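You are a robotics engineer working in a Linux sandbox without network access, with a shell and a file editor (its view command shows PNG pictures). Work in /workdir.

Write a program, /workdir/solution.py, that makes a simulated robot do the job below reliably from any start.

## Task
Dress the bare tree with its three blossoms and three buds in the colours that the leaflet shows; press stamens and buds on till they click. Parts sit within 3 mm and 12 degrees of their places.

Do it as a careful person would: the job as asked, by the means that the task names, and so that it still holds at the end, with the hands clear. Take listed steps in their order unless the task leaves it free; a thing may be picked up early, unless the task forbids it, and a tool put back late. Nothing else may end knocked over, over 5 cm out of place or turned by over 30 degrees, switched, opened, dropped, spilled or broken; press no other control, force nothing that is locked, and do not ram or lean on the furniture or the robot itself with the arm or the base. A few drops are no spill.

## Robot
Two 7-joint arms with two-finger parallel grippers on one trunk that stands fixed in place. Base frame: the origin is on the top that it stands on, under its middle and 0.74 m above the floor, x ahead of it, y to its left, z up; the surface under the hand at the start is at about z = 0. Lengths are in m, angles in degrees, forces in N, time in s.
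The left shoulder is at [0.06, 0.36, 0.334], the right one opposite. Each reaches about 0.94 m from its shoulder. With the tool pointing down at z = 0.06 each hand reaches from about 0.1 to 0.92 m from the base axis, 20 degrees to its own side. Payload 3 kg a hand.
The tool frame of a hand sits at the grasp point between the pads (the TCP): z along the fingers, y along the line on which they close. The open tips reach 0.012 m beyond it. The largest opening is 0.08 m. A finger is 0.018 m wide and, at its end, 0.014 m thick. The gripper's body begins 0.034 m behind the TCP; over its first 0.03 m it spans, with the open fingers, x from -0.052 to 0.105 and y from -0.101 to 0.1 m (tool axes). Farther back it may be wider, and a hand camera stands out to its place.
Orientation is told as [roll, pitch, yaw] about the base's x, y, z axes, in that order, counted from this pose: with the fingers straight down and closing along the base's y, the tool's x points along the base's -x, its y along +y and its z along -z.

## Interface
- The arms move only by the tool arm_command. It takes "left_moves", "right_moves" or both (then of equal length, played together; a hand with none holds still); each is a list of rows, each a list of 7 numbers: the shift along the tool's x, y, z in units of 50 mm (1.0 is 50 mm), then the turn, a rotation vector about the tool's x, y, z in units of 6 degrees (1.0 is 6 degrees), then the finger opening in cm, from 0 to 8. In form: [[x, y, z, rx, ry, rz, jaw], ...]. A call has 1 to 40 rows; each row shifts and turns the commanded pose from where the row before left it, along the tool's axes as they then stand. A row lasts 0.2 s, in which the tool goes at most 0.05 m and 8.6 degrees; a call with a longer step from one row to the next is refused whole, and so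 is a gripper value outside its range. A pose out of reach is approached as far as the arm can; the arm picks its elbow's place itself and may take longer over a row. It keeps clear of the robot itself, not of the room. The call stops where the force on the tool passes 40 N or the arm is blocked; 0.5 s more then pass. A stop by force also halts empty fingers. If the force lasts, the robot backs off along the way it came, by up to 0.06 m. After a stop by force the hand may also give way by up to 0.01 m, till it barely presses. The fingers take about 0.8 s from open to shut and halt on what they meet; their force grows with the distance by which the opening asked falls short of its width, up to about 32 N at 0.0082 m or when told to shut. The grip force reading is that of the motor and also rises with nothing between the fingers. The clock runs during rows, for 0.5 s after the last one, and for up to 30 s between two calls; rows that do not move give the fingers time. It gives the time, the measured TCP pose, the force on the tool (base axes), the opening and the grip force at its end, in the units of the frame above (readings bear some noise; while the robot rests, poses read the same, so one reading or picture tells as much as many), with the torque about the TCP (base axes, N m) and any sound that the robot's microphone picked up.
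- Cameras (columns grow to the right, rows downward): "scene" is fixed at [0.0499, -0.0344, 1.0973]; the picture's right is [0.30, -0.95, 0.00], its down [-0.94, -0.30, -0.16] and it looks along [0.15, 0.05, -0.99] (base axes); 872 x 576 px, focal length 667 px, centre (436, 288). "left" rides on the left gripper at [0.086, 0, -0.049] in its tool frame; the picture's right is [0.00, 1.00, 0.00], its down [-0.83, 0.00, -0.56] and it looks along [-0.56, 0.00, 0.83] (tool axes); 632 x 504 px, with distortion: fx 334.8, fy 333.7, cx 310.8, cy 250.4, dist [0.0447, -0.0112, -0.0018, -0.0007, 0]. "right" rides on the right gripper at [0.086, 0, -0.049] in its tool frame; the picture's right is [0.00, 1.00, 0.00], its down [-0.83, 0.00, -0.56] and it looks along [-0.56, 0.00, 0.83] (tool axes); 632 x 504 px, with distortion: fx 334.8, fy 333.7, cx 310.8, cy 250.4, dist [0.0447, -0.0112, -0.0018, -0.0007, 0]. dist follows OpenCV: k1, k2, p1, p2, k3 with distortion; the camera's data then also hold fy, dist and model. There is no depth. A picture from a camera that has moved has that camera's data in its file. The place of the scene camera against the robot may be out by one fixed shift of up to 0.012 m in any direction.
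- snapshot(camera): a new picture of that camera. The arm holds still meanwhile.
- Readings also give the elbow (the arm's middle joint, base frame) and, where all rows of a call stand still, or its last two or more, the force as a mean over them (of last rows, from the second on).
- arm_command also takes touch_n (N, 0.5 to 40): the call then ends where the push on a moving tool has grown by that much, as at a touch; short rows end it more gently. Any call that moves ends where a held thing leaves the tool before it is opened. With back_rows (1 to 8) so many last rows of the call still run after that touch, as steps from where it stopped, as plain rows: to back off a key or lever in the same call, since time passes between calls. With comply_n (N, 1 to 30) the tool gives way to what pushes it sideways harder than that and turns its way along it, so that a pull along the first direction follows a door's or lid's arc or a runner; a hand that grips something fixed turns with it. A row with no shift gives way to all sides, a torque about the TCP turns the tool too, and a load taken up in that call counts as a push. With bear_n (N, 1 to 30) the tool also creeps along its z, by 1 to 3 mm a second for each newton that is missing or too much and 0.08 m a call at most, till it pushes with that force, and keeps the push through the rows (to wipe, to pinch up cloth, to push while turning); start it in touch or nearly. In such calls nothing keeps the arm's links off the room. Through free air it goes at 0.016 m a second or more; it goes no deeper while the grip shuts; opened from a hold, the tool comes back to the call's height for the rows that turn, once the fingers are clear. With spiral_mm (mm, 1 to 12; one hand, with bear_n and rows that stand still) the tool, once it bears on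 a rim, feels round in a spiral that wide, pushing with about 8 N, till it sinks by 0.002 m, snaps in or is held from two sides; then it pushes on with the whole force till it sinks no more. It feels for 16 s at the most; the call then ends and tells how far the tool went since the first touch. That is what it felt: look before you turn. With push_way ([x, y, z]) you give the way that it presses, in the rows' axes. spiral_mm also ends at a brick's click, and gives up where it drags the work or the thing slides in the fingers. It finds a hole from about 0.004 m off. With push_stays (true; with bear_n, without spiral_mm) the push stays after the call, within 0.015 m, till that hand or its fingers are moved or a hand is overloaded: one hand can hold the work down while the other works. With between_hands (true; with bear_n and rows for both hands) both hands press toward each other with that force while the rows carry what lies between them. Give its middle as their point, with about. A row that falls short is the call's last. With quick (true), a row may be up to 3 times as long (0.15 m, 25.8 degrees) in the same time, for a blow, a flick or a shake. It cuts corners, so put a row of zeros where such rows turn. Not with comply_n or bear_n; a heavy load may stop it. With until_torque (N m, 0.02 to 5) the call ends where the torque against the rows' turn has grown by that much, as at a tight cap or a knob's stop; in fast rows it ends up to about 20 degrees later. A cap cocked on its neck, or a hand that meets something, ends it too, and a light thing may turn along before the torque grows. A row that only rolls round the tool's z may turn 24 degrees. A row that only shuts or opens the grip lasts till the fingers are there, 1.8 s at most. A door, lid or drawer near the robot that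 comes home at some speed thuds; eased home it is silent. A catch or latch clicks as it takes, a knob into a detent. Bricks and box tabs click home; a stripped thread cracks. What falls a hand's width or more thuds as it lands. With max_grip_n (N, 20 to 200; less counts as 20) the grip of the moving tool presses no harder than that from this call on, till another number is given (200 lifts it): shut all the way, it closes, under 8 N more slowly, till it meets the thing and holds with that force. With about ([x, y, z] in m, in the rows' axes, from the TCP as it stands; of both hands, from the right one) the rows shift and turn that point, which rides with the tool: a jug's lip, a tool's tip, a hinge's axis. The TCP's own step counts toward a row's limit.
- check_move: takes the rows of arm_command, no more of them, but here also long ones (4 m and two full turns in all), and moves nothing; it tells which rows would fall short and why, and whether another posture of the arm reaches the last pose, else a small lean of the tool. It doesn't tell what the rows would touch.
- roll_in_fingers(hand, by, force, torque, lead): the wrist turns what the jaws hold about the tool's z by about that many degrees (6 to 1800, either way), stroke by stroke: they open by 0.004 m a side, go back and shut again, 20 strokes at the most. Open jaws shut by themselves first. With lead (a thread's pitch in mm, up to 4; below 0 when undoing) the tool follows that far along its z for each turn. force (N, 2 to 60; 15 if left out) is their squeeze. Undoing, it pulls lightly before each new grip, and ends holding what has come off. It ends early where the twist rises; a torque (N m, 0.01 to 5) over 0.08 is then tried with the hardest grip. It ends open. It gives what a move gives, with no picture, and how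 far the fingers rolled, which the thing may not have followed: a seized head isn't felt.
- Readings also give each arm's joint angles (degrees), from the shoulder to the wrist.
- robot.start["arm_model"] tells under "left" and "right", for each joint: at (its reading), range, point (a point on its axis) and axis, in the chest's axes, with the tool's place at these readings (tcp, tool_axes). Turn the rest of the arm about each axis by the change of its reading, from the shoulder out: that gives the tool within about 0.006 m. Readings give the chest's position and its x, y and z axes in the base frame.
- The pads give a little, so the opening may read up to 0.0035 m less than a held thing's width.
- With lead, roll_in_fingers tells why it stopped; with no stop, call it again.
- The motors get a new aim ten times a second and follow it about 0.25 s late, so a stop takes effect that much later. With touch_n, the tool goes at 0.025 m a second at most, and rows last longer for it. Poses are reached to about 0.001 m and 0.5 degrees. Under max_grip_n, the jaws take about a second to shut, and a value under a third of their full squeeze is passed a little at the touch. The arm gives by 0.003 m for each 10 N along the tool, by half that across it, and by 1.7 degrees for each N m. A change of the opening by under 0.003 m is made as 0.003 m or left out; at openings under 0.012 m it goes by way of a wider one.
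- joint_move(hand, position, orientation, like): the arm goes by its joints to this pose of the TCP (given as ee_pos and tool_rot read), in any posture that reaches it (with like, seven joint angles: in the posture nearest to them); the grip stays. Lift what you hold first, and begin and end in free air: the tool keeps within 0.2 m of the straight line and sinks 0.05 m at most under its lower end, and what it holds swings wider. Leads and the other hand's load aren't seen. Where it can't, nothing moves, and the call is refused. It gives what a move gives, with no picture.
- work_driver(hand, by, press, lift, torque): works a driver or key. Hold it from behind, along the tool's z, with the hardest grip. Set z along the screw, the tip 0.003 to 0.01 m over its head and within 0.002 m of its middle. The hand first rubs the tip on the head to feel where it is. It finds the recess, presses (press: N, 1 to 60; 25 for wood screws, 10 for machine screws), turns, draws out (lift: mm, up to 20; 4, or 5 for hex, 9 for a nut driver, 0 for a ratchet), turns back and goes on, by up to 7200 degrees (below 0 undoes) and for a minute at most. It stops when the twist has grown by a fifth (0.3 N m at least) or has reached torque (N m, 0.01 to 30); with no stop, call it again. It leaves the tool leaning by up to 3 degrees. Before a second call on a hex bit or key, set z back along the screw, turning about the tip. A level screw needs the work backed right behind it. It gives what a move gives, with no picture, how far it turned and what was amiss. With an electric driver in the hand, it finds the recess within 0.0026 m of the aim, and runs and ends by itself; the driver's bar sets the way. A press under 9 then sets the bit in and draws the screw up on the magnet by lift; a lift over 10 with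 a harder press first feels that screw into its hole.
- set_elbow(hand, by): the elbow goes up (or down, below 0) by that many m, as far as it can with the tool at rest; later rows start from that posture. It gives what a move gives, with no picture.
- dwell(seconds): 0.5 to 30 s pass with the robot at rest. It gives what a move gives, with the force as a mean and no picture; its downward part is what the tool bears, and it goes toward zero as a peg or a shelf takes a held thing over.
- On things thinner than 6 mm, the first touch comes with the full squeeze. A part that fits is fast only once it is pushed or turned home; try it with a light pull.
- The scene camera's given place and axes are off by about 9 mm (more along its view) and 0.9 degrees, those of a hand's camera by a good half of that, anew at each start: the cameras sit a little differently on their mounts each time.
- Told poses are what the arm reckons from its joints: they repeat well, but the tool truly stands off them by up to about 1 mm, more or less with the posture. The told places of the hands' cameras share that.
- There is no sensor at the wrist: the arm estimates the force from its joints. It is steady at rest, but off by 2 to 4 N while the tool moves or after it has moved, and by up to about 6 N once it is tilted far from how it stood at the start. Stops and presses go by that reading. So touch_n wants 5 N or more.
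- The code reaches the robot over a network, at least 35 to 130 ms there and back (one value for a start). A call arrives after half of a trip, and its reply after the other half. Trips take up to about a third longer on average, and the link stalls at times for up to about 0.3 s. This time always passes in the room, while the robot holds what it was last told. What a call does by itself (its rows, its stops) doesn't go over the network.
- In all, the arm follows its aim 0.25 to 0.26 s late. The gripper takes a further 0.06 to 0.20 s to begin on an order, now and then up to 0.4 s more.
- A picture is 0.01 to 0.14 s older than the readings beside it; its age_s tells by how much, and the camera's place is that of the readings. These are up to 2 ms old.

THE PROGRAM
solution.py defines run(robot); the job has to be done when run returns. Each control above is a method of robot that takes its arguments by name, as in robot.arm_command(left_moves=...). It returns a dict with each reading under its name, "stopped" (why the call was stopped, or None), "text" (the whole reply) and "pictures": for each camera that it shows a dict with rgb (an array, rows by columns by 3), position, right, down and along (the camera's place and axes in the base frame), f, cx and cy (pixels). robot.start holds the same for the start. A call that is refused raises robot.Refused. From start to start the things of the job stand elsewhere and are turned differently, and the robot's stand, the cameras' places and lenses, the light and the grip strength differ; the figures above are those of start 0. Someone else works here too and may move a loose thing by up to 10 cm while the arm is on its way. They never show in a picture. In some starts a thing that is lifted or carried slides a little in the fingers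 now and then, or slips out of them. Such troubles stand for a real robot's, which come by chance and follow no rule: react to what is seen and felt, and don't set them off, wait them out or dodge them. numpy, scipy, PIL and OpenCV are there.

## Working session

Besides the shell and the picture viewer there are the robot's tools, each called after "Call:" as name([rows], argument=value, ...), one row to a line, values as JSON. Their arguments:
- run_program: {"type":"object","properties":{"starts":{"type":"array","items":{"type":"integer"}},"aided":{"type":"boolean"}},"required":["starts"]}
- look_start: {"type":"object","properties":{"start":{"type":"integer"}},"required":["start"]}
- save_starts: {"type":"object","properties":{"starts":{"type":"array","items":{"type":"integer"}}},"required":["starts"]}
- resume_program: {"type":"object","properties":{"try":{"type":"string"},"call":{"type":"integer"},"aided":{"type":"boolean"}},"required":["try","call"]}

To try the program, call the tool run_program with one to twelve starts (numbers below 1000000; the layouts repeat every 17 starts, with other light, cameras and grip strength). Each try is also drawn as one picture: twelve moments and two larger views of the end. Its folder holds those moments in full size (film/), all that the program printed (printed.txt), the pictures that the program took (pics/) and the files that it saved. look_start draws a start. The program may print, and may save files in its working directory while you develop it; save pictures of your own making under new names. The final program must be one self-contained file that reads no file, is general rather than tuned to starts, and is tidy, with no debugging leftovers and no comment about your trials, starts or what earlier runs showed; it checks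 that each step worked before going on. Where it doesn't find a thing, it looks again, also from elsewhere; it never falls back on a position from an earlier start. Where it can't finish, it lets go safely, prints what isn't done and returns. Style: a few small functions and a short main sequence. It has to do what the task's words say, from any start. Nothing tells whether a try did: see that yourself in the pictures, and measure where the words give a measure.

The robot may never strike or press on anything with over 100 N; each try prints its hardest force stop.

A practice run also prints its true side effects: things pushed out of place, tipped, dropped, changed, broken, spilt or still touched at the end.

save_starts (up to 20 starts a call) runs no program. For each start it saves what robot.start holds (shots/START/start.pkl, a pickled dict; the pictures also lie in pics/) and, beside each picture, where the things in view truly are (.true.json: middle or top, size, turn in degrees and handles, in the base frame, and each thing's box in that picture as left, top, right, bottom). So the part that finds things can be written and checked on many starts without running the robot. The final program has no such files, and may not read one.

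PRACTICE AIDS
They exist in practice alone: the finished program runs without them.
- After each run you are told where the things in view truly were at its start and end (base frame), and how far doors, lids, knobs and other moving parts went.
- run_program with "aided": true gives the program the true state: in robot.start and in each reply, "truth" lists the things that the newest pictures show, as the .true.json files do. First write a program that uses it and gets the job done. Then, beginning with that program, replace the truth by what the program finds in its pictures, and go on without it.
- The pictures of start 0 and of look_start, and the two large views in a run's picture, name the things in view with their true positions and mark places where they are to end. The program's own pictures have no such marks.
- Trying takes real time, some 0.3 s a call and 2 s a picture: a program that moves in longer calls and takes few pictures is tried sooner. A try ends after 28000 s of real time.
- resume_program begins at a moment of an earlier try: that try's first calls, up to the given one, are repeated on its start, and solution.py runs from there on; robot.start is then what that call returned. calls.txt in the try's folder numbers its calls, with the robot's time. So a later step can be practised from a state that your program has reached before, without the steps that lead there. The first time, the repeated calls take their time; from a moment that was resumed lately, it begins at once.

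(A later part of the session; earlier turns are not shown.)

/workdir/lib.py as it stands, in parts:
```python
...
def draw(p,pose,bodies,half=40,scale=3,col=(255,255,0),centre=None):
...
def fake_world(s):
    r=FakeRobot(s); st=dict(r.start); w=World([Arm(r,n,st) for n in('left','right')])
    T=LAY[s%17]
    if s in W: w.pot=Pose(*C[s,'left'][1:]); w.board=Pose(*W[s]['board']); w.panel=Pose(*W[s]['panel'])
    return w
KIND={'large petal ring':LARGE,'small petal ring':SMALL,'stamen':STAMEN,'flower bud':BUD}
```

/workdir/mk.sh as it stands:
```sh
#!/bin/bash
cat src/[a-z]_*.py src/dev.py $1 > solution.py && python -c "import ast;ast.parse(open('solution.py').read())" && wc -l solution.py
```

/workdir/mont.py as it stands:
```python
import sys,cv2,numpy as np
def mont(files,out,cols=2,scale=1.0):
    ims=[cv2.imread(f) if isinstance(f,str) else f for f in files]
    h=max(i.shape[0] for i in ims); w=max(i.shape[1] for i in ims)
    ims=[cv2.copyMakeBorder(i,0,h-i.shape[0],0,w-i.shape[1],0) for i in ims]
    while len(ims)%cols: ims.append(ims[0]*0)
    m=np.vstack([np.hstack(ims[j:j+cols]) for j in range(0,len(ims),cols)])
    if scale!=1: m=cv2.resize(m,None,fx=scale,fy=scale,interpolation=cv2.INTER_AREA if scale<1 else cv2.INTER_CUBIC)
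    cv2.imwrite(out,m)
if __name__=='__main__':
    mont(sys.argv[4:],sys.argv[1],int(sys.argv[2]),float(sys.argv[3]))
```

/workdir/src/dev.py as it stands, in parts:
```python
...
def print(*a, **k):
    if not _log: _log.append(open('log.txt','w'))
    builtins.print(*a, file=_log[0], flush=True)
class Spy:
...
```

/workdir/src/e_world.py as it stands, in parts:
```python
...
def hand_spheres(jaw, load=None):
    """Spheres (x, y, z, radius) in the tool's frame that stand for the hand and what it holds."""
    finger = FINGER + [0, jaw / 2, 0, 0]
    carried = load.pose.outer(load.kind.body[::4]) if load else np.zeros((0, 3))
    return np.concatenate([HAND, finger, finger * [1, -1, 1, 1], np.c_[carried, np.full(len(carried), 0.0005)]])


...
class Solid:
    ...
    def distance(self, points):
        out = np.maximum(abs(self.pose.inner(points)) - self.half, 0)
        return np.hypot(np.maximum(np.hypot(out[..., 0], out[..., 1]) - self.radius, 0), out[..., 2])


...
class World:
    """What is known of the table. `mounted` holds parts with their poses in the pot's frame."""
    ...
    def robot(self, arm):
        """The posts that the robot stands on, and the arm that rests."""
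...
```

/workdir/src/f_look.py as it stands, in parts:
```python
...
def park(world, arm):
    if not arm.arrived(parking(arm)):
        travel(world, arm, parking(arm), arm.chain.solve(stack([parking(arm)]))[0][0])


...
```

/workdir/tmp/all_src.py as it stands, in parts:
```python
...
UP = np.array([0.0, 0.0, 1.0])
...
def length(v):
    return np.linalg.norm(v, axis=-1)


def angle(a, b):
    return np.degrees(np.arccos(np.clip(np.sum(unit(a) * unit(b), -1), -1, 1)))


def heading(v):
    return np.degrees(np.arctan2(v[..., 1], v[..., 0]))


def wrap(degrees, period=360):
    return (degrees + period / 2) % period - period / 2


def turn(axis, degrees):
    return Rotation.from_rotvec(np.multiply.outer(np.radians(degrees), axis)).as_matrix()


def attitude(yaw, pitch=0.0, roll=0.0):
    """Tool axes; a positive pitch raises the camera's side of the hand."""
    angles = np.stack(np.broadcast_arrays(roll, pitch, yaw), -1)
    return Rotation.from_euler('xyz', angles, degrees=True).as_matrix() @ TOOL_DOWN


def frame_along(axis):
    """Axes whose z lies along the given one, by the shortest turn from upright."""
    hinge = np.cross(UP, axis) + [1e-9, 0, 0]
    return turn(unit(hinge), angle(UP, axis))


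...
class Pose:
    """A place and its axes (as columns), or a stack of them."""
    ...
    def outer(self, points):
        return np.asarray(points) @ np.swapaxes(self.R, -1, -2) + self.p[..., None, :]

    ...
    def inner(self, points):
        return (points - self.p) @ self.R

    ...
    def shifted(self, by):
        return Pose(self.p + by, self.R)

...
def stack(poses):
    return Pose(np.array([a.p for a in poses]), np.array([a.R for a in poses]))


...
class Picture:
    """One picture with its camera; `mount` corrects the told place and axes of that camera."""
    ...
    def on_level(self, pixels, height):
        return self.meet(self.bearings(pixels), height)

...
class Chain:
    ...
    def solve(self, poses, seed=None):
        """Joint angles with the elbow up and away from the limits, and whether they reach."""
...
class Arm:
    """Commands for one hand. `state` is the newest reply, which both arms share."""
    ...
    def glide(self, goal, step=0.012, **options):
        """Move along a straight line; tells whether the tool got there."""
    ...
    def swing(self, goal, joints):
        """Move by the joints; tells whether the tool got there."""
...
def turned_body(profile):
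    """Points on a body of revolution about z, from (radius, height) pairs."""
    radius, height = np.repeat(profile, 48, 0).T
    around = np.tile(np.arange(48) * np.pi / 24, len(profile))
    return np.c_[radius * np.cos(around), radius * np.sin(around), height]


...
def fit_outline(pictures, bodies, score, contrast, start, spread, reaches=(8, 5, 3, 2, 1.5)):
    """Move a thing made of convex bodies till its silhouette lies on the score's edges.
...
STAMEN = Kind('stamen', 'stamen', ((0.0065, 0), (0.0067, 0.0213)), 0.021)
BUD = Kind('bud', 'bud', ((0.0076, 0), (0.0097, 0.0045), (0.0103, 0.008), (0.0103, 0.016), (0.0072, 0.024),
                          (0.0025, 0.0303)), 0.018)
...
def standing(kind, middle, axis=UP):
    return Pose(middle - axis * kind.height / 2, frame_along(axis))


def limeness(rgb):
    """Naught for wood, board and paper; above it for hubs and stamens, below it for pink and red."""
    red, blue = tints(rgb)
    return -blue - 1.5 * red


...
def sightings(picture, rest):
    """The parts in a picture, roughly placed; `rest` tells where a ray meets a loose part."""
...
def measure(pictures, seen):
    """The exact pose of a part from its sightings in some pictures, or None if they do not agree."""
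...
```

```bash
cd /workdir && grep -v "^   \[" runs/011_start21/log.txt | cut -c1-200; grep -o "err [0-9.]* dq [0-9.]*" runs/011_start21/log.txt | tr '\n' ' ' | sed 's/err //g; s/ dq /\//g'
```

```text
tree right [0.0036 0.0025 0.0087 0.0077 0.004  0.0034] [0.3199 0.0704 0.0459] -0.10074113446704137 0.5477178423236515 [np.float64(0.51), np.float64(0.33), np.float64(0.29), np.float64(0.44), np.float6
tree left [ 0.0052 -0.0018  0.0015 -0.0117  0.018  -0.0001] [0.3202 0.0707 0.0451] 0.008950894324174397 0.7100638977635783 [np.float64(0.56), np.float64(0.41), np.float64(0.46), np.float64(0.47), np.f
measure small ring 0.1 0.99
PART pink small ring [0.3458 0.4595 0.0075] pink small ring (array([0.3457, 0.459 , 0.0112]), np.float64(38.247646601523186))
measure large ring 0.1 1.0
PART white large ring [0.1915 0.3039 0.009 ] white large ring (array([0.1917, 0.3044, 0.0145]), np.float64(32.14665218636897))
measure large ring 0.1 0.99
PART pink large ring [0.4771 0.2697 0.018 ] pink large ring (array([0.477 , 0.2693, 0.0168]), np.float64(4.462252976219653))
measure small ring 0.1 0.99
PART red small ring [0.2812 0.263  0.0165] red small ring (array([0.2799, 0.2623, 0.0159]), np.float64(2.2351191809517137))
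TROUBLE white small ring [0.1902 0.2062 0.0075] the left arm finds no free way
measure large ring 0.1 0.98
PART red large ring [0.4712 0.1577 0.018 ] red large ring (array([0.4712, 0.1563, 0.017 ]), np.float64(1.1162141708978826))
measure stamen 0.1 0.55
PART yellow stamen [0.2254 0.0118 0.018 ] yellow stamen (array([0.2245, 0.0115, 0.0172]), np.float64(96.75836801404978))
measure bud 0.3 0.47
PART pink bud [ 0.5185 -0.0535  0.009 ] pink bud (array([ 0.5179, -0.054 ,  0.0134]), np.float64(83.83422574271643))
measure stamen 0.1 0.43
PART yellow stamen [ 0.1894 -0.1453  0.009 ] yellow stamen (array([ 0.1872, -0.1469,  0.009 ]), np.float64(96.40892207063685))
measure bud 0.3 0.46
PART pink bud [ 0.1737 -0.2041  0.009 ] pink bud (array([ 0.1741, -0.2029,  0.0067]), np.float64(170.2597855752564))
measure stamen 0.0 0.39
PART yellow stamen [ 0.2968 -0.2918  0.018 ] None None
measure bud 0.4 0.45
PART pink bud [ 0.1997 -0.308   0.009 ] pink bud (array([ 0.2112, -0.3048,  0.019 ]), np.float64(84.36277340097904))
0.7/0.5 0.7/0.6 0.9/0.4 0.8/6.8 1.0/12.7 0.3/0.5 0.5/1.3 0.4/0.9 0.6/4.6 0.8/10.7 0.6/18.3 0.4/19.6 0.5/20.9 0.5/2.8 0.4/0.4 0.7/1.4 0.8/0.4 0.1/1.0 0.2/0.5 0.4/2.8 0.3/4.3 0.4/0.3 0.6/1.6 0.2/6.4 0.4/1.5 0.7/0.2 0.4/1.0 0.5/0.5 0.6/1.8 1.0/0.3 0.4/0.8 0.4/0.3 0.3/0.2 0.7/4.7 0.5/0.3 0.6/0.1 0.6/2.0 0.4/2.3 0.7/1.8 0.4/2.0 0.7/5.6 0.5/5.1 0.4/2.0 0.5/1.8 0.2/3.2 0.6/0.3 0.7/1.2 0.3/1.7 0.5/1.6 0.7/1.6 0.6/0.3 0.9/0.5 0.2/0.2 0.7/1.2 0.4/0.4 0.6/2.8 0.3/0.8 0.5/0.2 0.4/2.1 0.5/5.6 
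```

Call:
run_program(starts=[37,40,43,31,27], aided=true)

```text
start 37: the program ran to its end; ended at 120 s after 103 calls; force stops 0; side effects: none; picture: runs/012_start37/film.png
truly, at the start (base frame, m): large petal ring middle [0.482, -0.004, 0.018], turned -146.0 degrees; small petal ring middle [0.266, 0.275, 0.017], turned 60.0 degrees; large petal ring middle [0.317, 0.452, 0.009], turned 65.0 degrees; small petal ring middle [0.582, 0.317, 0.008], turned 87.0 degrees; large petal ring middle [0.192, 0.185, 0.014], turned 177.0 degrees; small petal ring middle [0.395, 0.267, 0.017], turned -54.0 degrees; stamen middle [0.341, -0.354, 0.016], turned 56.0 degrees; flower bud middle [0.373, -0.33, 0.02], turned -177.0 degrees; stamen middle [0.183, -0.229, 0.011], turned 180.0 degrees; flower bud middle [0.308, -0.202, 0.02], turned 96.0 degrees; stamen middle [0.431, 0.101, 0.016], turned -129.0 degrees; flower bud middle [0.474, -0.236, 0.02], turned -67.0 degrees; blossom tree leaflet middle [0.63, 0.02, 0.133], turned -90.0 degrees; bare tree middle [0.322, 0.02, 0.087], turned -90.0 degrees; grey project board middle [0.35, 0.02, 0.005], turned -90.0 degrees
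truly, at the end (base frame, m): large petal ring middle [0.482, -0.004, 0.018], turned -146.0 degrees; small petal ring middle [0.266, 0.275, 0.017], turned 60.0 degrees; large petal ring middle [0.317, 0.452, 0.009], turned 65.0 degrees; small petal ring middle [0.582, 0.317, 0.008], turned 87.0 degrees; large petal ring middle [0.192, 0.185, 0.014], turned 177.0 degrees; small petal ring middle [0.395, 0.267, 0.017], turned -54.0 degrees; stamen middle [0.341, -0.354, 0.016], turned 56.0 degrees; flower bud middle [0.373, -0.33, 0.02], turned -177.0 degrees; stamen middle [0.183, -0.229, 0.011], turned 180.0 degrees; flower bud middle [0.308, -0.202, 0.02], turned 96.0 degrees; stamen middle [0.431, 0.101, 0.016], turned -129.0 degrees; flower bud middle [0.474, -0.236, 0.02], turned -67.0 degrees; grey project board middle [0.35, 0.02, 0.005], turned -90.0 degrees; bare tree middle [0.322, 0.02, 0.087], turned -90.0 degrees

start 40: the program ran to its end; ended at 124 s after 95 calls; force stops 0; side effects: none; picture: runs/012_start40/film.png
truly, at the start (base frame, m): large petal ring middle [0.319, 0.514, 0.009], turned 125.0 degrees; small petal ring middle [0.493, 0.315, 0.017], turned -71.0 degrees; small petal ring middle [0.423, 0.462, 0.01], turned 30.0 degrees; large petal ring middle [0.166, 0.462, 0.009], turned 21.0 degrees; small petal ring middle [0.367, 0.364, 0.017], turned 137.0 degrees; stamen middle [0.494, -0.026, 0.016], turned -105.0 degrees; flower bud middle [0.379, -0.159, 0.019], turned 97.0 degrees; stamen middle [0.288, -0.305, 0.016], turned -137.0 degrees; flower bud middle [0.525, -0.224, 0.011], turned -164.0 degrees; stamen middle [0.446, -0.055, 0.016], turned -119.0 degrees; flower bud middle [0.21, -0.299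, 0.019], turned 133.0 degrees; blossom tree leaflet middle [0.63, 0.07, 0.133], turned -90.0 degrees; bare tree middle [0.322, 0.07, 0.087], turned -90.0 degrees; grey project board middle [0.35, 0.07, 0.005], turned -90.0 degrees
truly, at the end (base frame, m): large petal ring middle [0.319, 0.514, 0.009], turned 125.0 degrees; small petal ring middle [0.493, 0.315, 0.017], turned -71.0 degrees; large petal ring middle [0.096, 0.231, 0.009], turned -135.0 degrees; small petal ring middle [0.423, 0.462, 0.01], turned 30.0 degrees; large petal ring middle [0.166, 0.462, 0.009], turned 21.0 degrees; small petal ring middle [0.367, 0.364, 0.017], turned 137.0 degrees; stamen middle [0.494, -0.026, 0.016], turned -105.0 degrees; flower bud middle [0.379, -0.159, 0.019], turned 97.0 degrees; stamen middle [0.288, -0.305, 0.016], turned -137.0 degrees; flower bud middle [0.525, -0.224, 0.011], turned -164.0 degrees; stamen middle [0.446, -0.055, 0.016], turned -119.0 degrees; flower bud middle [0.21, -0.299, 0.019], turned 133.0 degrees; bare tree middle [0.322, 0.07, 0.087], turned -90.0 degrees; grey project board middle [0.35, 0.07, 0.005], turned -90.0 degrees

start 43: the program ran to its end; ended at 117 s after 101 calls; force stops 0; side effects: none; picture: runs/012_start43/film.png
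truly, at the start (base frame, m): large petal ring middle [0.48, 0.058, 0.018], turned 83.0 degrees; small petal ring middle [0.201, 0.358, 0.012], turned -8.0 degrees; large petal ring middle [0.409, 0.393, 0.009], turned -124.0 degrees; small petal ring middle [0.189, 0.278, 0.01], turned 95.0 degrees; large petal ring middle [0.302, 0.156, 0.018], turned 34.0 degrees; small petal ring middle [0.447, 0.194, 0.017], turned 80.0 degrees; stamen middle [0.466, -0.154, 0.016], turned 95.0 degrees; flower bud middle [0.325, -0.316, 0.019], turned 165.0 degrees; stamen middle [0.498, -0.015, 0.016], turned 154.0 degrees; flower bud middle [0.415, -0.384, 0.019], turned -98.0 degrees; stamen middle [0.177, -0.123, 0.007], turned 35.0 degrees; flower bud middle [0.251, -0.251, 0.019], turned -95.0 degrees; blossom tree leaflet middle [0.631, -0.052, 0.133], turned -91.0 degrees; bare tree middle [0.322, -0.03, 0.087], turned -90.0 degrees; grey project board middle [0.35, -0.03, 0.005], turned -90.0 degrees
truly, at the end (base frame, m): large petal ring middle [0.48, 0.058, 0.018], turned 83.0 degrees; small petal ring middle [0.201, 0.358, 0.012], turned -8.0 degrees; large petal ring middle [0.409, 0.393, 0.009], turned -124.0 degrees; small petal ring middle [0.189, 0.278, 0.01], turned 95.0 degrees; large petal ring middle [0.302, 0.156, 0.018], turned 34.0 degrees; small petal ring middle [0.447, 0.194, 0.017], turned 80.0 degrees; stamen middle [0.466, -0.154, 0.016], turned 95.0 degrees; flower bud middle [0.325, -0.316, 0.019], turned 165.0 degrees; stamen middle [0.498, -0.015, 0.016], turned 154.0 degrees; flower bud middle [0.415, -0.384, 0.019], turned -98.0 degrees; stamen middle [0.177, -0.123, 0.007], turned 35.0 degrees; flower bud middle [0.251, -0.251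, 0.019], turned -95.0 degrees; blossom tree leaflet middle [0.631, -0.052, 0.133], turned -91.0 degrees; grey project board middle [0.35, -0.03, 0.005], turned -90.0 degrees; bare tree middle [0.322, -0.03, 0.087], turned -90.0 degrees

start 31: the program ran to its end; ended at 123 s after 102 calls; force stops 0; side effects: none; picture: runs/012_start31/film.png
truly, at the start (base frame, m): large petal ring middle [0.35, 0.28, 0.018], turned -90.0 degrees; small petal ring middle [0.311, 0.461, 0.01], turned 145.0 degrees; large petal ring middle [0.397, 0.498, 0.009], turned 123.0 degrees; small petal ring middle [0.218, 0.23, 0.017], turned 104.0 degrees; large petal ring middle [0.189, 0.402, 0.013], turned 97.0 degrees; small petal ring middle [0.467, 0.25, 0.017], turned -148.0 degrees; stamen middle [0.171, -0.127, 0.007], turned -111.0 degrees; flower bud middle [0.451, -0.3, 0.019], turned -160.0 degrees; stamen middle [0.201, -0.144, 0.016], turned 103.0 degrees; flower bud middle [0.398, -0.304, 0.019], turned 104.0 degrees; stamen middle [0.457, -0.246, 0.016], turned -110.0 degrees; flower bud middle [0.213, 0.011, 0.019], turned 125.0 degrees; blossom tree leaflet middle [0.615, 0.093, 0.133], turned -91.0 degrees; bare tree middle [0.322, 0.07, 0.087], turned -90.0 degrees; grey project board middle [0.35, 0.07, 0.005], turned -90.0 degrees
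truly, at the end (base frame, m): large petal ring middle [0.35, 0.28, 0.018], turned -90.0 degrees; small petal ring middle [0.311, 0.461, 0.01], turned 145.0 degrees; large petal ring middle [0.397, 0.498, 0.009], turned 123.0 degrees; small petal ring middle [0.218, 0.23, 0.017], turned 104.0 degrees; large petal ring middle [0.189, 0.402, 0.013], turned 97.0 degrees; small petal ring middle [0.467, 0.25, 0.017], turned -148.0 degrees; stamen middle [0.171, -0.127, 0.007], turned -111.0 degrees; flower bud middle [0.451, -0.3, 0.019], turned -160.0 degrees; stamen middle [0.201, -0.144, 0.016], turned 103.0 degrees; flower bud middle [0.398, -0.304, 0.019], turned 104.0 degrees; stamen middle [0.457, -0.246, 0.016], turned -110.0 degrees; flower bud middle [0.213, 0.011, 0.019], turned 125.0 degrees; bare tree middle [0.322, 0.07, 0.087], turned -90.0 degrees; grey project board middle [0.35, 0.07, 0.005], turned -90.0 degrees; blossom tree leaflet middle [0.615, 0.093, 0.133], turned -91.0 degrees

start 27: the program ran to its end; ended at 124 s after 103 calls; force stops 0; side effects: none; picture: runs/012_start27/film.png
truly, at the start (base frame, m): large petal ring middle [0.454, 0.414, 0.009], turned -47.0 degrees; small petal ring middle [0.059, 0.226, 0.008], turned -51.0 degrees; large petal ring middle [0.588, 0.287, 0.009], turned 161.0 degrees; small petal ring middle [0.462, 0.043, 0.017], turned -109.0 degrees; large petal ring middle [0.149, 0.119, 0.009], turned -175.0 degrees; small petal ring middle [0.323, 0.34, 0.017], turned 155.0 degrees; stamen middle [0.396, -0.428, 0.007], turned 118.0 degrees; flower bud middle [0.388, -0.372, 0.02], turned 44.0 degrees; stamen middle [0.177, -0.089, 0.007], turned 35.0 degrees; flower bud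 middle [0.145, -0.219, 0.011], turned 25.0 degrees; stamen middle [0.317, -0.43, 0.007], turned -83.0 degrees; flower bud middle [0.22, -0.152, 0.02], turned 137.0 degrees; blossom tree leaflet middle [0.624, 0.004, 0.133], turned -88.0 degrees; bare tree middle [0.322, -0.03, 0.087], turned -90.0 degrees; grey project board middle [0.35, -0.03, 0.005], turned -90.0 degrees
truly, at the end (base frame, m): large petal ring middle [0.454, 0.414, 0.009], turned -47.0 degrees; small petal ring middle [0.059, 0.226, 0.008], turned -51.0 degrees; large petal ring middle [0.588, 0.287, 0.009], turned 161.0 degrees; small petal ring middle [0.462, 0.043, 0.017], turned -109.0 degrees; large petal ring middle [0.149, 0.119, 0.009], turned -175.0 degrees; small petal ring middle [0.323, 0.34, 0.017], turned 155.0 degrees; stamen middle [0.396, -0.428, 0.007], turned 118.0 degrees; flower bud middle [0.388, -0.372, 0.02], turned 44.0 degrees; stamen middle [0.177, -0.089, 0.007], turned 35.0 degrees; flower bud middle [0.145, -0.219, 0.011], turned 25.0 degrees; stamen middle [0.317, -0.43, 0.007], turned -83.0 degrees; flower bud middle [0.22, -0.152, 0.02], turned 137.0 degrees; bare tree middle [0.322, -0.03, 0.087], turned -90.0 degrees; grey project board middle [0.35, -0.03, 0.005], turned -90.0 degrees
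```

```bash
cd /workdir && grep TROUBLE runs/01[12]*/log.txt | cut -c1-200; cat >> lib.py <<'E'
def closeups(pat='runs/01[12]*'):
    for f in sorted(glob.glob(pat+'/cal.pkl')):
        c=pickle.load(open(f,'rb')); D=pickle.load(open(f.replace('cal.pkl','D.pkl'),'rb')); s=int(f.split('start')[1].split('/')[0])
        w=fake_world(s)
        for k in('pot','board','panel'): setattr(w,k,Pose(*c[k]))
        for tag in sorted({d['tag'] for d in D if d['tag'].startswith('part')}):
            dd=[d for d in D if d['tag']==tag]
            if len(dd)<2: continue
            P=[Picture(d['pic'],*c['m'][d['h']]) for d in dd]
            aim=P[0].on_level(P[0].middle,0.015)[0]
            t=min([t for d in dd for t in d['truth'] if t['name'] in KIND],key=lambda t:length(aim-t['centre']))
            yield s,w,P,t
def true_axis(t): return turn(UP,t['yaw'])@turn([1,0,0],t['tilt'])@UP
E
cat > t.py <<'E'
from lib import *
import lib
lib.print=lambda *a:None
ims=[]
for s,w,P,t in closeups():
    k=KIND[t['name']]
    seen=[min([a for a in sightings(p,w.rest) if a.kind.family==k.family],key=lambda a:length(a.middle-t['centre']),default=None) for p in P]
    if not all(seen): print(s,t['name'],'unseen'); continue
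    m=measure(P,seen)
    if k.family=='ring':
        print(s,k.name,[a.kind==k for a in seen],((m.middle-t['centre'])*1000).round(1),round(m.tilt),t['tilt'])
    elif s in(21,37): 
        pose=m.pose if m else standing(k,np.array(t['centre']),true_axis(t))
        ims+=[draw(p,pose,[k.body],centre=t['centre'],scale=2,half=45) for p in P]
mont(ims,'tmp/m.png',8,1)
E
python t.py
```

```text
runs/011_start21/log.txt:TROUBLE white small ring [0.1902 0.2062 0.0075] the left arm finds no free way
runs/012_start27/log.txt:TROUBLE white small ring [0.0599 0.2266 0.0075] the left arm finds no free way
runs/012_start40/log.txt:TROUBLE red large ring [0.097  0.2327 0.009 ] the left arm stopped on its way
runs/012_start43/log.txt:TROUBLE white small ring [0.1996 0.3568 0.0075] the left arm finds no free way
runs/012_start43/log.txt:TROUBLE yellow stamen [ 0.1775 -0.1231  0.009 ] the right arm stopped on its way
21 small ring [True, True] [-0.3 -0.  -0.8] 38 38
21 large ring [True, True] [-0.3  0.4 -0.5] 32 32
21 large ring [True, True] [-0.   0.3 -1.2] 4 0
21 small ring [True, True] [-0.1  0.3 -1.1] 2 0
21 large ring [True, True] [ 0.2  0.3 -1. ] 1 0
27 large ring [True, True] [-0.2  0.1 -1.1] 1 0
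27 small ring [True, True] [-0.6 -0.  -0.7] 3 0
27 large ring [True, True] [-1.   0.4 -0.6] 2 0
27 large ring [True, True] [-0.2  0.9 -0. ] 7 0
27 small ring [True, True] [-0.3  0.1 -1.6] 1 0
31 large ring [True, True] [ 0.  -0.3 -0.8] 2 0
31 small ring [True, True] [ 0.1 -0.1 -0.5] 28 30
31 large ring [True, True] [ 0.2 -0.  -0.9] 24 24
31 large ring [True, True] [ 0.3 -0.6 -1.2] 2 0
31 small ring [True, True] [ 0.5 -0.3 -1.2] 1 0
31 small ring [True, True] [ 0.  -0.7 -2.4] 2 0
37 large ring [True, True] [-0.6 -0.  -0.3] 2 0
37 small ring [True, True] [ 0.  -0.  -1.3] 1 0
37 small ring [True, True] [-0.5  0.6 -0.6] 1 0
37 small ring [True, True] [-0.7  0.4 -1. ] 1 0
37 large ring [True, True] [-0.4  0.5  0.9] 32 31
37 large ring [True, True] [0.2 0.3 0.2] 4 0
40 large ring [True, True] [-0.7 -0.4 -1.1] 12 0
40 small ring [True, True] [-1.1  0.2 -0.8] 32 27
40 large ring [True, True] [-0.3 -0.2  1. ] 3 0
40 small ring [True, True] [-0.8  0.7 -0.4] 3 0
40 small ring [True, True] [-0.6  0.7  0.1] 2 0
43 large ring [True, True] [-0.4 -0.4 -0.9] 2 0
43 small ring [True, True] [-0.8  0.1 -1.5] 26 27
43 small ring [True, True] [-0.3 -0.2 -1.5] 2 0
43 large ring [True, True] [-0.4 -0.2 -0.5] 0 0
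43 large ring [True, True] [-0.2 -0.6 -1.6] 1 0
```

View /workdir/tmp/m.png

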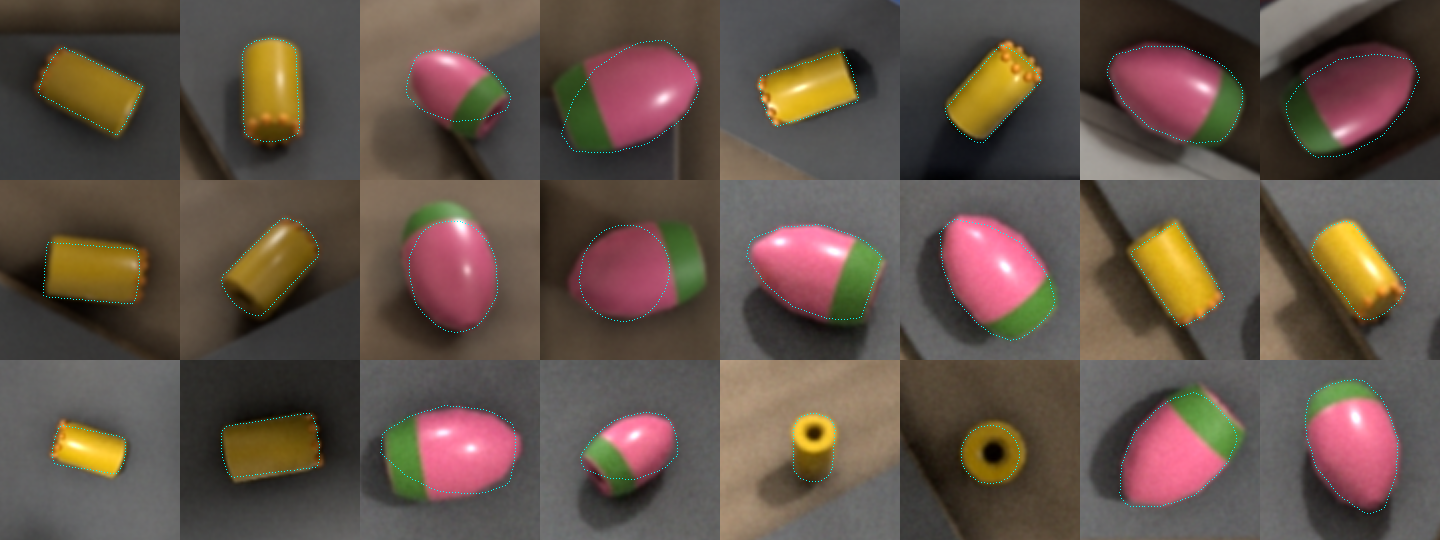

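```bash
cd /workdir && cat > t.py <<'E'
from lib import *
from scipy.optimize import minimize
data=[(P,t) for s,w,P,t in closeups() if 'ring' not in t['name']]
def bud1(rgb): return cv2.morphologyEx(np.clip(abs(limeness(rgb)),0,1.2),cv2.MORPH_CLOSE,np.ones((1,9)))
def bud2(rgb):
    r,g,b=np.moveaxis(rgb,-1,0); return cv2.morphologyEx(abs(2.5*g-1.5*r-b)/(np.maximum(r,g).mean(1,keepdims=True)+20),cv2.MORPH_CLOSE,np.ones((1,9)))
def y2(rgb):
    r,g,b=np.moveaxis(rgb,-1,0); return (1.8*g-0.5*r-1.3*b)/(r.mean(1,keepdims=True)+20)
def y3(rgb):
    r,g,b=np.moveaxis(rgb,-1,0); return (r-b)/(r.mean(1,keepdims=True)+20)
def ev(kind,prof,score,con):
    o=[]
    for P,t in data:
        if KIND[t['name']] is not kind: continue
        h=prof[-1][1]; a=true_axis(t); st=Pose(np.array(t['centre']),frame_along(a))
        f,q=fit_outline(P,[turned_body(prof)-[0,0,h/2]],score,con,st,[0.005]*3+[30]*3,(3,2,1.5))
        o.append(np.r_[q,angle(f.axis,a),st.inner(f.p)[2]*1000,(f.p-st.p)*1000])
    return np.array(o)
for kind,mk,x0,scores in((STAMEN,lambda x:np.array([(x[0],0),(x[1],x[2])])/1000,[6.8,7,21.8],[(yellowness,0.1),(y2,0.12),(y3,0.12)]),
   (BUD,lambda x:np.array([(x[0],0),(x[1],4),(x[2],8),(x[3],16),(x[4],24),(x[5],x[6])])/1000,[7.6,9.7,10.5,10.5,7.7,2.6,31],[(bud1,0.25),(bud2,0.2)])):
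    for sc,con in scores:
        x=np.array(x0,float); best=ev(kind,mk(x),sc,con)[:,0].mean()
        for step in(0.4,0.2):
            for i in range(len(x)):
                for sg in(1,-1):
                    while True:
                        y=x.copy(); y[i]+=sg*step; q=ev(kind,mk(y),sc,con)[:,0].mean()
                        if q<=best: break
                        x,best=y,q
        o=ev(kind,mk(x),sc,con); print(kind.name,sc.__name__,x,o.mean(0).round(2),o.std(0).round(2),o[:,0].min().round(2),o[:,1].max().round(1))
E
time python t.py; for r in 012_start40 012_start43; do grep -B3 "stopped on" runs/$r/log.txt | cut -c1-420; done
```

```text
stamen yellowness [ 7.4  7.6 22.2] [ 0.59 10.01 -0.34 -0.23  0.13 -0.18] [ 0.28 10.72  1.14  0.78  1.54  1.51] 0.08 42.5
stamen y2 [ 6.6  6.6 21. ] [ 0.66 10.59 -0.47 -0.03 -0.15  0.47] [ 0.26 14.34  1.29  1.66  1.    1.15] 0.19 62.8
stamen y3 [ 6.8  6.8 21.6] [ 0.68  8.37 -0.17 -0.39  0.02 -0.16] [ 0.33 12.19  1.33  1.37  0.73  1.37] 0.0 51.1
bud bud1 [ 7.2  9.7 10.5 10.5  8.9  2.6 30.2] [ 0.53 11.51  0.26 -0.35  0.27 -0.02] [0.27 9.46 1.55 1.32 0.97 1.04] 0.14 34.3
bud bud2 [ 6.4  8.5  9.5 10.5  8.5  1.  31. ] [ 0.57 11.17  0.2  -0.19  0.25  0.28] [0.27 8.36 1.66 1.51 0.88 0.84] 0.18 27.6
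measure small ring 0.1 0.87
PART white small ring [0.4913 0.3149 0.0165] white small ring (array([0.4924, 0.3157, 0.0171]), np.float64(1.8770138310248898))
   [67] REFUSED joint_move it found no way there; nothing moved {'hand': 'left', 'position': [0.192, 0.288, 0.108], 'orientation': [-0.0, 65.0, 30.0], 'like': [-2.753, 5.832, 0.747, 164.662, 26.294, 73.429, 4.701]}
TROUBLE red large ring [0.097  0.2327 0.009 ] the left arm stopped on its way
   [79] t=95.5 joint right [0.1657, -0.1045, 0.0989] [-0.1, 20.0, 120.0] F[-0.4, -1.0, -1.7] w=0.0799 err 1.1 dq 0.5 J [72, -7, -1, 168, -26, 35, -24]  
   [81] t=96.8 joint right [0.1897, -0.0465, 0.1802] [-0.4, 20.0, 119.9] F[-2.0, -0.9, -2.4] w=0.0799 err 0.7 dq 1.0 J [73, -13, 0, 157, -19, 52, -33]  
   [82] REFUSED joint_move it found no way there; nothing moved {'hand': 'right', 'position': [0.178, 0.033, 0.185], 'orientation': [0.0, 65.0, 90.0], 'like': [79.999, 29.27, -1.077, 106.531, -10.2, 108.441, -8.41]}
TROUBLE yellow stamen [ 0.1775 -0.1231  0.009 ] the right arm stopped on its way
real	0m10.365s
user	0m10.177s
sys	0m0.213s
```

```bash
cd /workdir && cat > exp5.py <<'E'
def run(robot):
    raw=robot; robot=Spy(robot); state=dict(robot.start)
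    world=World([Arm(robot,n,state) for n in('left','right')])
    for a in world.arms: a.glide(a.aim.shifted(UP*(0.40-a.aim.p[2])),0.04)
    for a in world.arms[::-1]: park(world,a)
    a=world.arms[0]; rng=np.random.default_rng(1); out=[]
    a.swing(Pose(np.array([0.42,0.2,0.33]),attitude(0,20)),a.chain.solve(stack([Pose(np.array([0.42,0.2,0.33]),attitude(0,20))]))[0][0])
    N=30000
    T=Pose(np.c_[rng.uniform(0,0.3,N),rng.uniform(-0.15,0.55,N),rng.uniform(0.02,0.25,N)],attitude(rng.uniform(-110,110,N),rng.uniform(0,65,N)))
    sol=world.robot(a)[:4]; hand=hand_spheres(0.08)
    g=np.full(N,9.0); P=T.outer(hand[:,:3])
    for s in sol: g=np.minimum(g,(s.distance(P)-hand[:,3]).min(1))
    k=np.flatnonzero((g>0.001)&(g<0.07)&((P[...,2]-hand[:,3]).min(1)>0))[:2500]; q,ok=a.chain.solve(T[k]); k=k[ok][:350]; q=q[ok]
    for i,j in zip(k,q):
        st=a.aim; tw=Rotation.from_matrix(st.R.T@T.R[i]).as_rotvec(degrees=True)
        r=raw.check_move(left_moves=[[*map(float,st.R.T@(T.p[i]-st.p)/0.05),*map(float,tw/6),8.0]])
        out.append((T.p[i],T.R[i],j,g[i],r['text']))
    pickle.dump(out,open('probe.pkl','wb'))
E
bash mk.sh exp5.py
cat > t.py <<'E'
from lib import *
import lib
lib.print=lambda *a:None
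def bud1(rgb): return cv2.morphologyEx(np.clip(abs(limeness(rgb)),0,1.2),cv2.MORPH_CLOSE,np.ones((1,9)))
def bud2(rgb):
    r,g,b=np.moveaxis(rgb,-1,0); return cv2.morphologyEx(abs(2.5*g-1.5*r-b)/(np.maximum(r,g).mean(1,keepdims=True)+20),cv2.MORPH_CLOSE,np.ones((1,9)))
def y2(rgb):
    r,g,b=np.moveaxis(rgb,-1,0); return (1.8*g-0.5*r-1.3*b)/(r.mean(1,keepdims=True)+20)
def y3(rgb):
    r,g,b=np.moveaxis(rgb,-1,0); return (r-b)/(r.mean(1,keepdims=True)+20)
data=[]
for s,w,P,t in closeups():
    k=KIND[t['name']]
    if k.family=='ring': continue
    body=turned_body([(0.0068,0),(0.0068,0.0216)]) if k is STAMEN else k.body
    sc=(y3,0.12) if k is STAMEN else (bud2,0.2)
    f=max((fit_outline(P,[body-[0,0,k.height/2]],*sc,Pose(np.array(t['centre']),turn(UP,y)@turn([0,1,0],t['tilt'])),[0.005]*3+[30]*3) for y in range(0,360,20)),key=lambda f:f[1])
    data.append((P,t,f[0]))
def ev(kind,prof,score,con):
    o=[]
    for P,t,st in data:
        if KIND[t['name']] is not kind: continue
        h=prof[-1][1]
        f,q=fit_outline(P,[turned_body(prof)-[0,0,h/2]],score,con,st,[0.005]*3+[30]*3,(3,2,1.5))
        o.append(np.r_[q,abs(wrap(angle(f.axis,UP)-t['tilt'],180)),st.R[:,2]@(f.p-t['centre'])*1000,(f.p-t['centre'])*1000])
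    return np.array(o)
for kind,mk,x0,scores in((STAMEN,lambda x:np.array([(x[0],0),(x[1],x[2])])/1000,[6.8,7,21.8],[(yellowness,0.1),(y2,0.12),(y3,0.12)]),
   (BUD,lambda x:np.array([(x[0],0),(x[1],4),(x[2],8),(x[3],16),(x[4],24),(x[5],x[6])])/1000,[7.6,9.7,10.5,10.5,7.7,2.6,31],[(bud1,0.25),(bud2,0.2)])):
    for sc,con in scores:
        x=np.array(x0,float); best=ev(kind,mk(x),sc,con)[:,0].mean()
        for step in(0.4,0.2,0.1):
            for i in range(len(x)):
                for sg in(1,-1):
                    while True:
                        y=x.copy(); y[i]+=sg*step; q=ev(kind,mk(y),sc,con)[:,0].mean()
                        if q<=best: break
                        x,best=y,q
        o=ev(kind,mk(x),sc,con); print(kind.name,sc.__name__,x,o.mean(0).round(2),o.std(0).round(2),o[:,0].min().round(2),o[:,1].max().round(1))
E
python t.py
```

```text
1068 solution.py
stamen yellowness [ 7.4  7.4 22. ] [ 0.74  5.14  0.23 -0.33 -0.07  0.26] [0.06 3.56 0.85 0.66 0.8  0.84] 0.63 11.2
stamen y2 [ 6.7  6.7 21.4] [ 0.83  4.17  0.14 -0.21  0.    0.21] [0.06 2.97 0.65 0.54 0.73 0.6 ] 0.64 11.1
stamen y3 [ 7.   6.7 21.8] [ 0.87  3.49  0.32 -0.34  0.04  0.18] [0.06 2.02 0.89 0.68 0.82 0.73] 0.74 7.6
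bud bud1 [ 7.6  9.7 10.5 10.9  8.3  2.4 30.6] [ 0.92  1.33  0.   -0.25 -0.09  0.46] [0.02 1.26 0.66 0.8  0.64 0.62] 0.86 4.5
bud bud2 [ 7.   9.5  9.3 10.5  8.3  1.7 30.8] [ 0.94  1.68 -0.13 -0.24 -0.09  0.47] [0.02 1.2  0.67 0.78 0.59 0.6 ] 0.89 4.3
```

Call:
run_program(starts=[21], aided=true)

```text
start 21: the program ran to its end; ended at 55 s after 355 calls; force stops 0; side effects: none; picture: runs/013_start21/film.png
truly, at the start (base frame, m): large petal ring middle [0.477, 0.269, 0.018], turned -166.0 degrees; small petal ring middle [0.19, 0.207, 0.011], turned 49.0 degrees; large petal ring middle [0.471, 0.156, 0.018], turned 113.0 degrees; small petal ring middle [0.346, 0.459, 0.012], turned -46.0 degrees; large petal ring middle [0.192, 0.304, 0.015], turned 147.0 degrees; small petal ring middle [0.28, 0.262, 0.017], turned -38.0 degrees; stamen middle [0.297, -0.292, 0.016], turned -118.0 degrees; flower bud middle [0.52, -0.053, 0.01], turned 0.0 degrees; stamen middle [0.187, -0.147, 0.007], turned 112.0 degrees; flower bud middle [0.21, -0.308, 0.019], turned 110.0 degrees; stamen middle [0.224, 0.011, 0.016], turned -130.0 degrees; flower bud middle [0.172, -0.204, 0.011], turned -7.0 degrees; blossom tree leaflet middle [0.63, 0.07, 0.133], turned -90.0 degrees; bare tree middle [0.322, 0.07, 0.087], turned -90.0 degrees; grey project board middle [0.35, 0.07, 0.005], turned -90.0 degrees
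truly, at the end (base frame, m): large petal ring middle [0.477, 0.269, 0.018], turned -166.0 degrees; small petal ring middle [0.19, 0.207, 0.011], turned 49.0 degrees; large petal ring middle [0.471, 0.156, 0.018], turned 113.0 degrees; small petal ring middle [0.346, 0.459, 0.012], turned -46.0 degrees; large petal ring middle [0.192, 0.304, 0.015], turned 147.0 degrees; small petal ring middle [0.28, 0.262, 0.017], turned -38.0 degrees; stamen middle [0.297, -0.292, 0.016], turned -118.0 degrees; flower bud middle [0.52, -0.053, 0.01], turned 0.0 degrees; stamen middle [0.187, -0.147, 0.007], turned 112.0 degrees; flower bud middle [0.21, -0.308, 0.019], turned 110.0 degrees; stamen middle [0.224, 0.011, 0.016], turned -130.0 degrees; flower bud middle [0.172, -0.204, 0.011], turned -7.0 degrees; bare tree middle [0.322, 0.07, 0.087], turned -90.0 degrees; blossom tree leaflet middle [0.63, 0.07, 0.133], turned -90.0 degrees; grey project board middle [0.35, 0.07, 0.005], turned -90.0 degrees
```

```bash
cd /workdir && cat > t.py <<'E'
from lib import *
import re,collections
O=pickle.load(open('runs/013_start21/probe.pkl','rb'))
c=collections.Counter(re.sub(r'-?[\d.]+','#',o[4])[:330] for o in O)
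for k,v in c.most_common(8): print(v,k)
E
python t.py
```

```text
324 every row is in reach
13 left hand would fall short: row # (row #: the arm would meet the other arm; short by # m and # degrees; no clear posture reaches the last pose from here; it does with the tool turned by [#, #, #] degrees about the base axes)
9 left hand would fall short: row # (row #: the arm would meet the robot's body; short by # m and # degrees; another posture of the arm reaches the last pose)
2 left hand would fall short: row # (row #: the arm would meet the other arm; short by # m and # degrees; no clear posture reaches the last pose from here)
2 left hand would fall short: row # (row #: the arm would meet the robot's body; short by # m and # degrees; no clear posture reaches the last pose from here; it does with the tool turned by [#, #, #] degrees about the base axes)
```

```bash
cd /workdir && cat > t.py <<'E'
from lib import *
O=pickle.load(open('runs/013_start21/probe.pkl','rb'))
w=fake_world(21); a=w.arms[0]; sol=w.robot(a)[:4]; hand=hand_spheres(0.08)
print([ (s.pose.p,s.half,s.radius) for s in sol][:1])
for p,R,j,g,t in O:
    if 'every' in t and g>0.004: continue
    P=Pose(p,R).outer(hand[:,:3]); d=np.array([s.distance(P)-hand[:,3] for s in sol]); k=np.unravel_index(d.argmin(),d.shape)
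    print('ok ' if 'every' in t else 'NO ',p.round(2),round(heading(-R[:,0])),round(angle(R[:,2],-UP)),'gap',round(g*1000),'solid',k[0],'at',P[k[1]].round(2),'' if 'every' in t else t[62:115], 'another' in t)
E
python t.py
```

```text
[(array([0.  , 0.  , 0.07]), (0, 0, np.float64(0.07)), 0.08)]
NO  [0.25 0.51 0.06] -98 16 gap 61 solid 3 at [0.15 0.49 0.1 ] he robot's body; short by 0.144 m and 33.0 degrees; a True
ok  [ 0.08 -0.03  0.16] -13 64 gap 2 solid 0 at [0.08 0.01 0.14]  False
ok  [0.16 0.1  0.09] -71 26 gap 3 solid 0 at [0.09 0.03 0.12]  False
ok  [ 0.04 -0.14  0.22] 12 50 gap 4 solid 1 at [ 0.05 -0.04  0.26]  False
NO  [ 0.13 -0.14  0.24] 101 13 gap 56 solid 1 at [ 0.12 -0.09  0.44] he robot's body; short by 0.063 m and 14.0 degrees; a True
NO  [0.02 0.51 0.16] 76 56 gap 34 solid 2 at [0.07 0.48 0.16] he robot's body; short by 0.218 m and 34.0 degrees; a True
NO  [ 0.11 -0.05  0.19] -92 55 gap 9 solid 1 at [ 0.01 -0.08  0.23] he other arm; short by 0.046 m and 10.0 degrees; no c False
ok  [ 0.08 -0.11  0.15] 4 8 gap 3 solid 1 at [ 0.06 -0.02  0.2 ]  False
NO  [ 0.12 -0.05  0.2 ] -87 57 gap 17 solid 1 at [ 0.02 -0.08  0.24] he other arm; short by 0.029 m and 7.0 degrees; no cl False
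NO  [ 0.05 -0.12  0.08] -103 28 gap 10 solid 1 at [ 0.05 -0.06  0.17] he other arm; short by 0.09 m and 17.0 degrees; no cl False
NO  [ 0.07 -0.15  0.05] -83 62 gap 60 solid 0 at [ 0.02 -0.14  0.05] he other arm; short by 0.105 m and 17.0 degrees; no c False
NO  [ 0.1  -0.12  0.14] 87 15 gap 12 solid 1 at [ 0.03 -0.1   0.21] he robot's body; short by 0.028 m and 5.0 degrees; an True
NO  [ 0.01 -0.15  0.02] -70 54 gap 40 solid 0 at [ 0.02 -0.14  0.14] he other arm; short by 0.095 m and 12.0 degrees; no c False
NO  [ 0.11 -0.11  0.25] 83 1 gap 22 solid 1 at [ 0.02 -0.09  0.29] he robot's body; short by 0.048 m and 9.0 degrees; an True
NO  [ 0.   -0.13  0.18] -79 40 gap 16 solid 1 at [ 0.01 -0.09  0.29] he other arm; short by 0.099 m and 14.0 degrees; no c False
NO  [ 0.12 -0.08  0.18] -110 64 gap 19 solid 1 at [ 0.02 -0.08  0.21] he other arm; short by 0.086 m and 22.0 degrees; no c False
NO  [ 0.06 -0.11  0.22] -67 46 gap 28 solid 1 at [ 0.05 -0.09  0.33] he other arm; short by 0.033 m and 5.0 degrees; no cl False
NO  [ 0.06 -0.15  0.24] -88 48 gap 67 solid 1 at [ 0.05 -0.13  0.35] he other arm; short by 0.087 m and 15.0 degrees; no c False
NO  [0.21 0.32 0.14] -76 65 gap 12 solid 2 at [0.15 0.32 0.15] he robot's body; short by 0.008 m and 2.0 degrees; no False
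NO  [ 0.1  -0.1   0.09] -89 55 gap 17 solid 0 at [ 0.04 -0.09  0.09] he other arm; short by 0.063 m and 12.0 degrees; no c False
NO  [ 0.11 -0.14  0.24] -23 0 gap 22 solid 1 at [ 0.02 -0.09  0.29] he other arm; short by 0.032 m and 2.0 degrees; no cl False
NO  [0.08 0.5  0.08] 42 50 gap 4 solid 3 at [0.09 0.46 0.08] he robot's body; short by 0.087 m and 9.0 degrees; an True
ok  [ 0.07 -0.09  0.19] -34 36 gap 3 solid 1 at [ 0.04 -0.06  0.29]  False
ok  [0.18 0.01 0.09] -69 9 gap 4 solid 0 at [ 0.09 -0.02  0.14]  False
NO  [ 0.17 -0.03  0.2 ] -101 64 gap 31 solid 1 at [ 0.08 -0.05  0.24] he other arm; short by 0.024 m and 7.0 degrees; no cl False
NO  [0.04 0.54 0.17] 70 48 gap 53 solid 2 at [0.04 0.51 0.28] he robot's body; short by 0.179 m and 25.0 degrees; a True
NO  [ 0.07 -0.09  0.18] -105 61 gap 13 solid 1 at [ 0.02 -0.07  0.18] he other arm; short by 0.11 m and 25.0 degrees; no cl False
NO  [ 0.13 -0.13  0.11] 101 5 gap 42 solid 0 at [ 0.08 -0.09  0.16] he robot's body; short by 0.068 m and 14.0 degrees; a True
NO  [0.15 0.27 0.15] -18 59 gap 13 solid 2 at [0.15 0.32 0.15] he robot's body; short by 0.004 m and 1.0 degrees; no False
ok  [0.08 0.08 0.22] -30 52 gap 2 solid 1 at [ 0.06 -0.01  0.26]  False
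ok  [0.2  0.37 0.23] 19 41 gap 2 solid 2 at [0.16 0.37 0.33]  False
NO  [ 0.03 -0.13  0.15] -84 52 gap 39 solid 0 at [-0.01 -0.12  0.15] he other arm; short by 0.104 m and 17.0 degrees; no c False
NO  [ 0.06 -0.13  0.09] -62 42 gap 42 solid 1 at [ 0.04 -0.11  0.19] he other arm; short by 0.037 m and 4.0 degrees; no cl False
ok  [ 0.18 -0.07  0.03] 82 14 gap 4 solid 0 at [ 0.11 -0.04  0.1 ]  False
NO  [0.22 0.47 0.04] -80 5 gap 12 solid 2 at [0.13 0.44 0.08] he robot's body; short by 0.176 m and 31.0 degrees; a True
```

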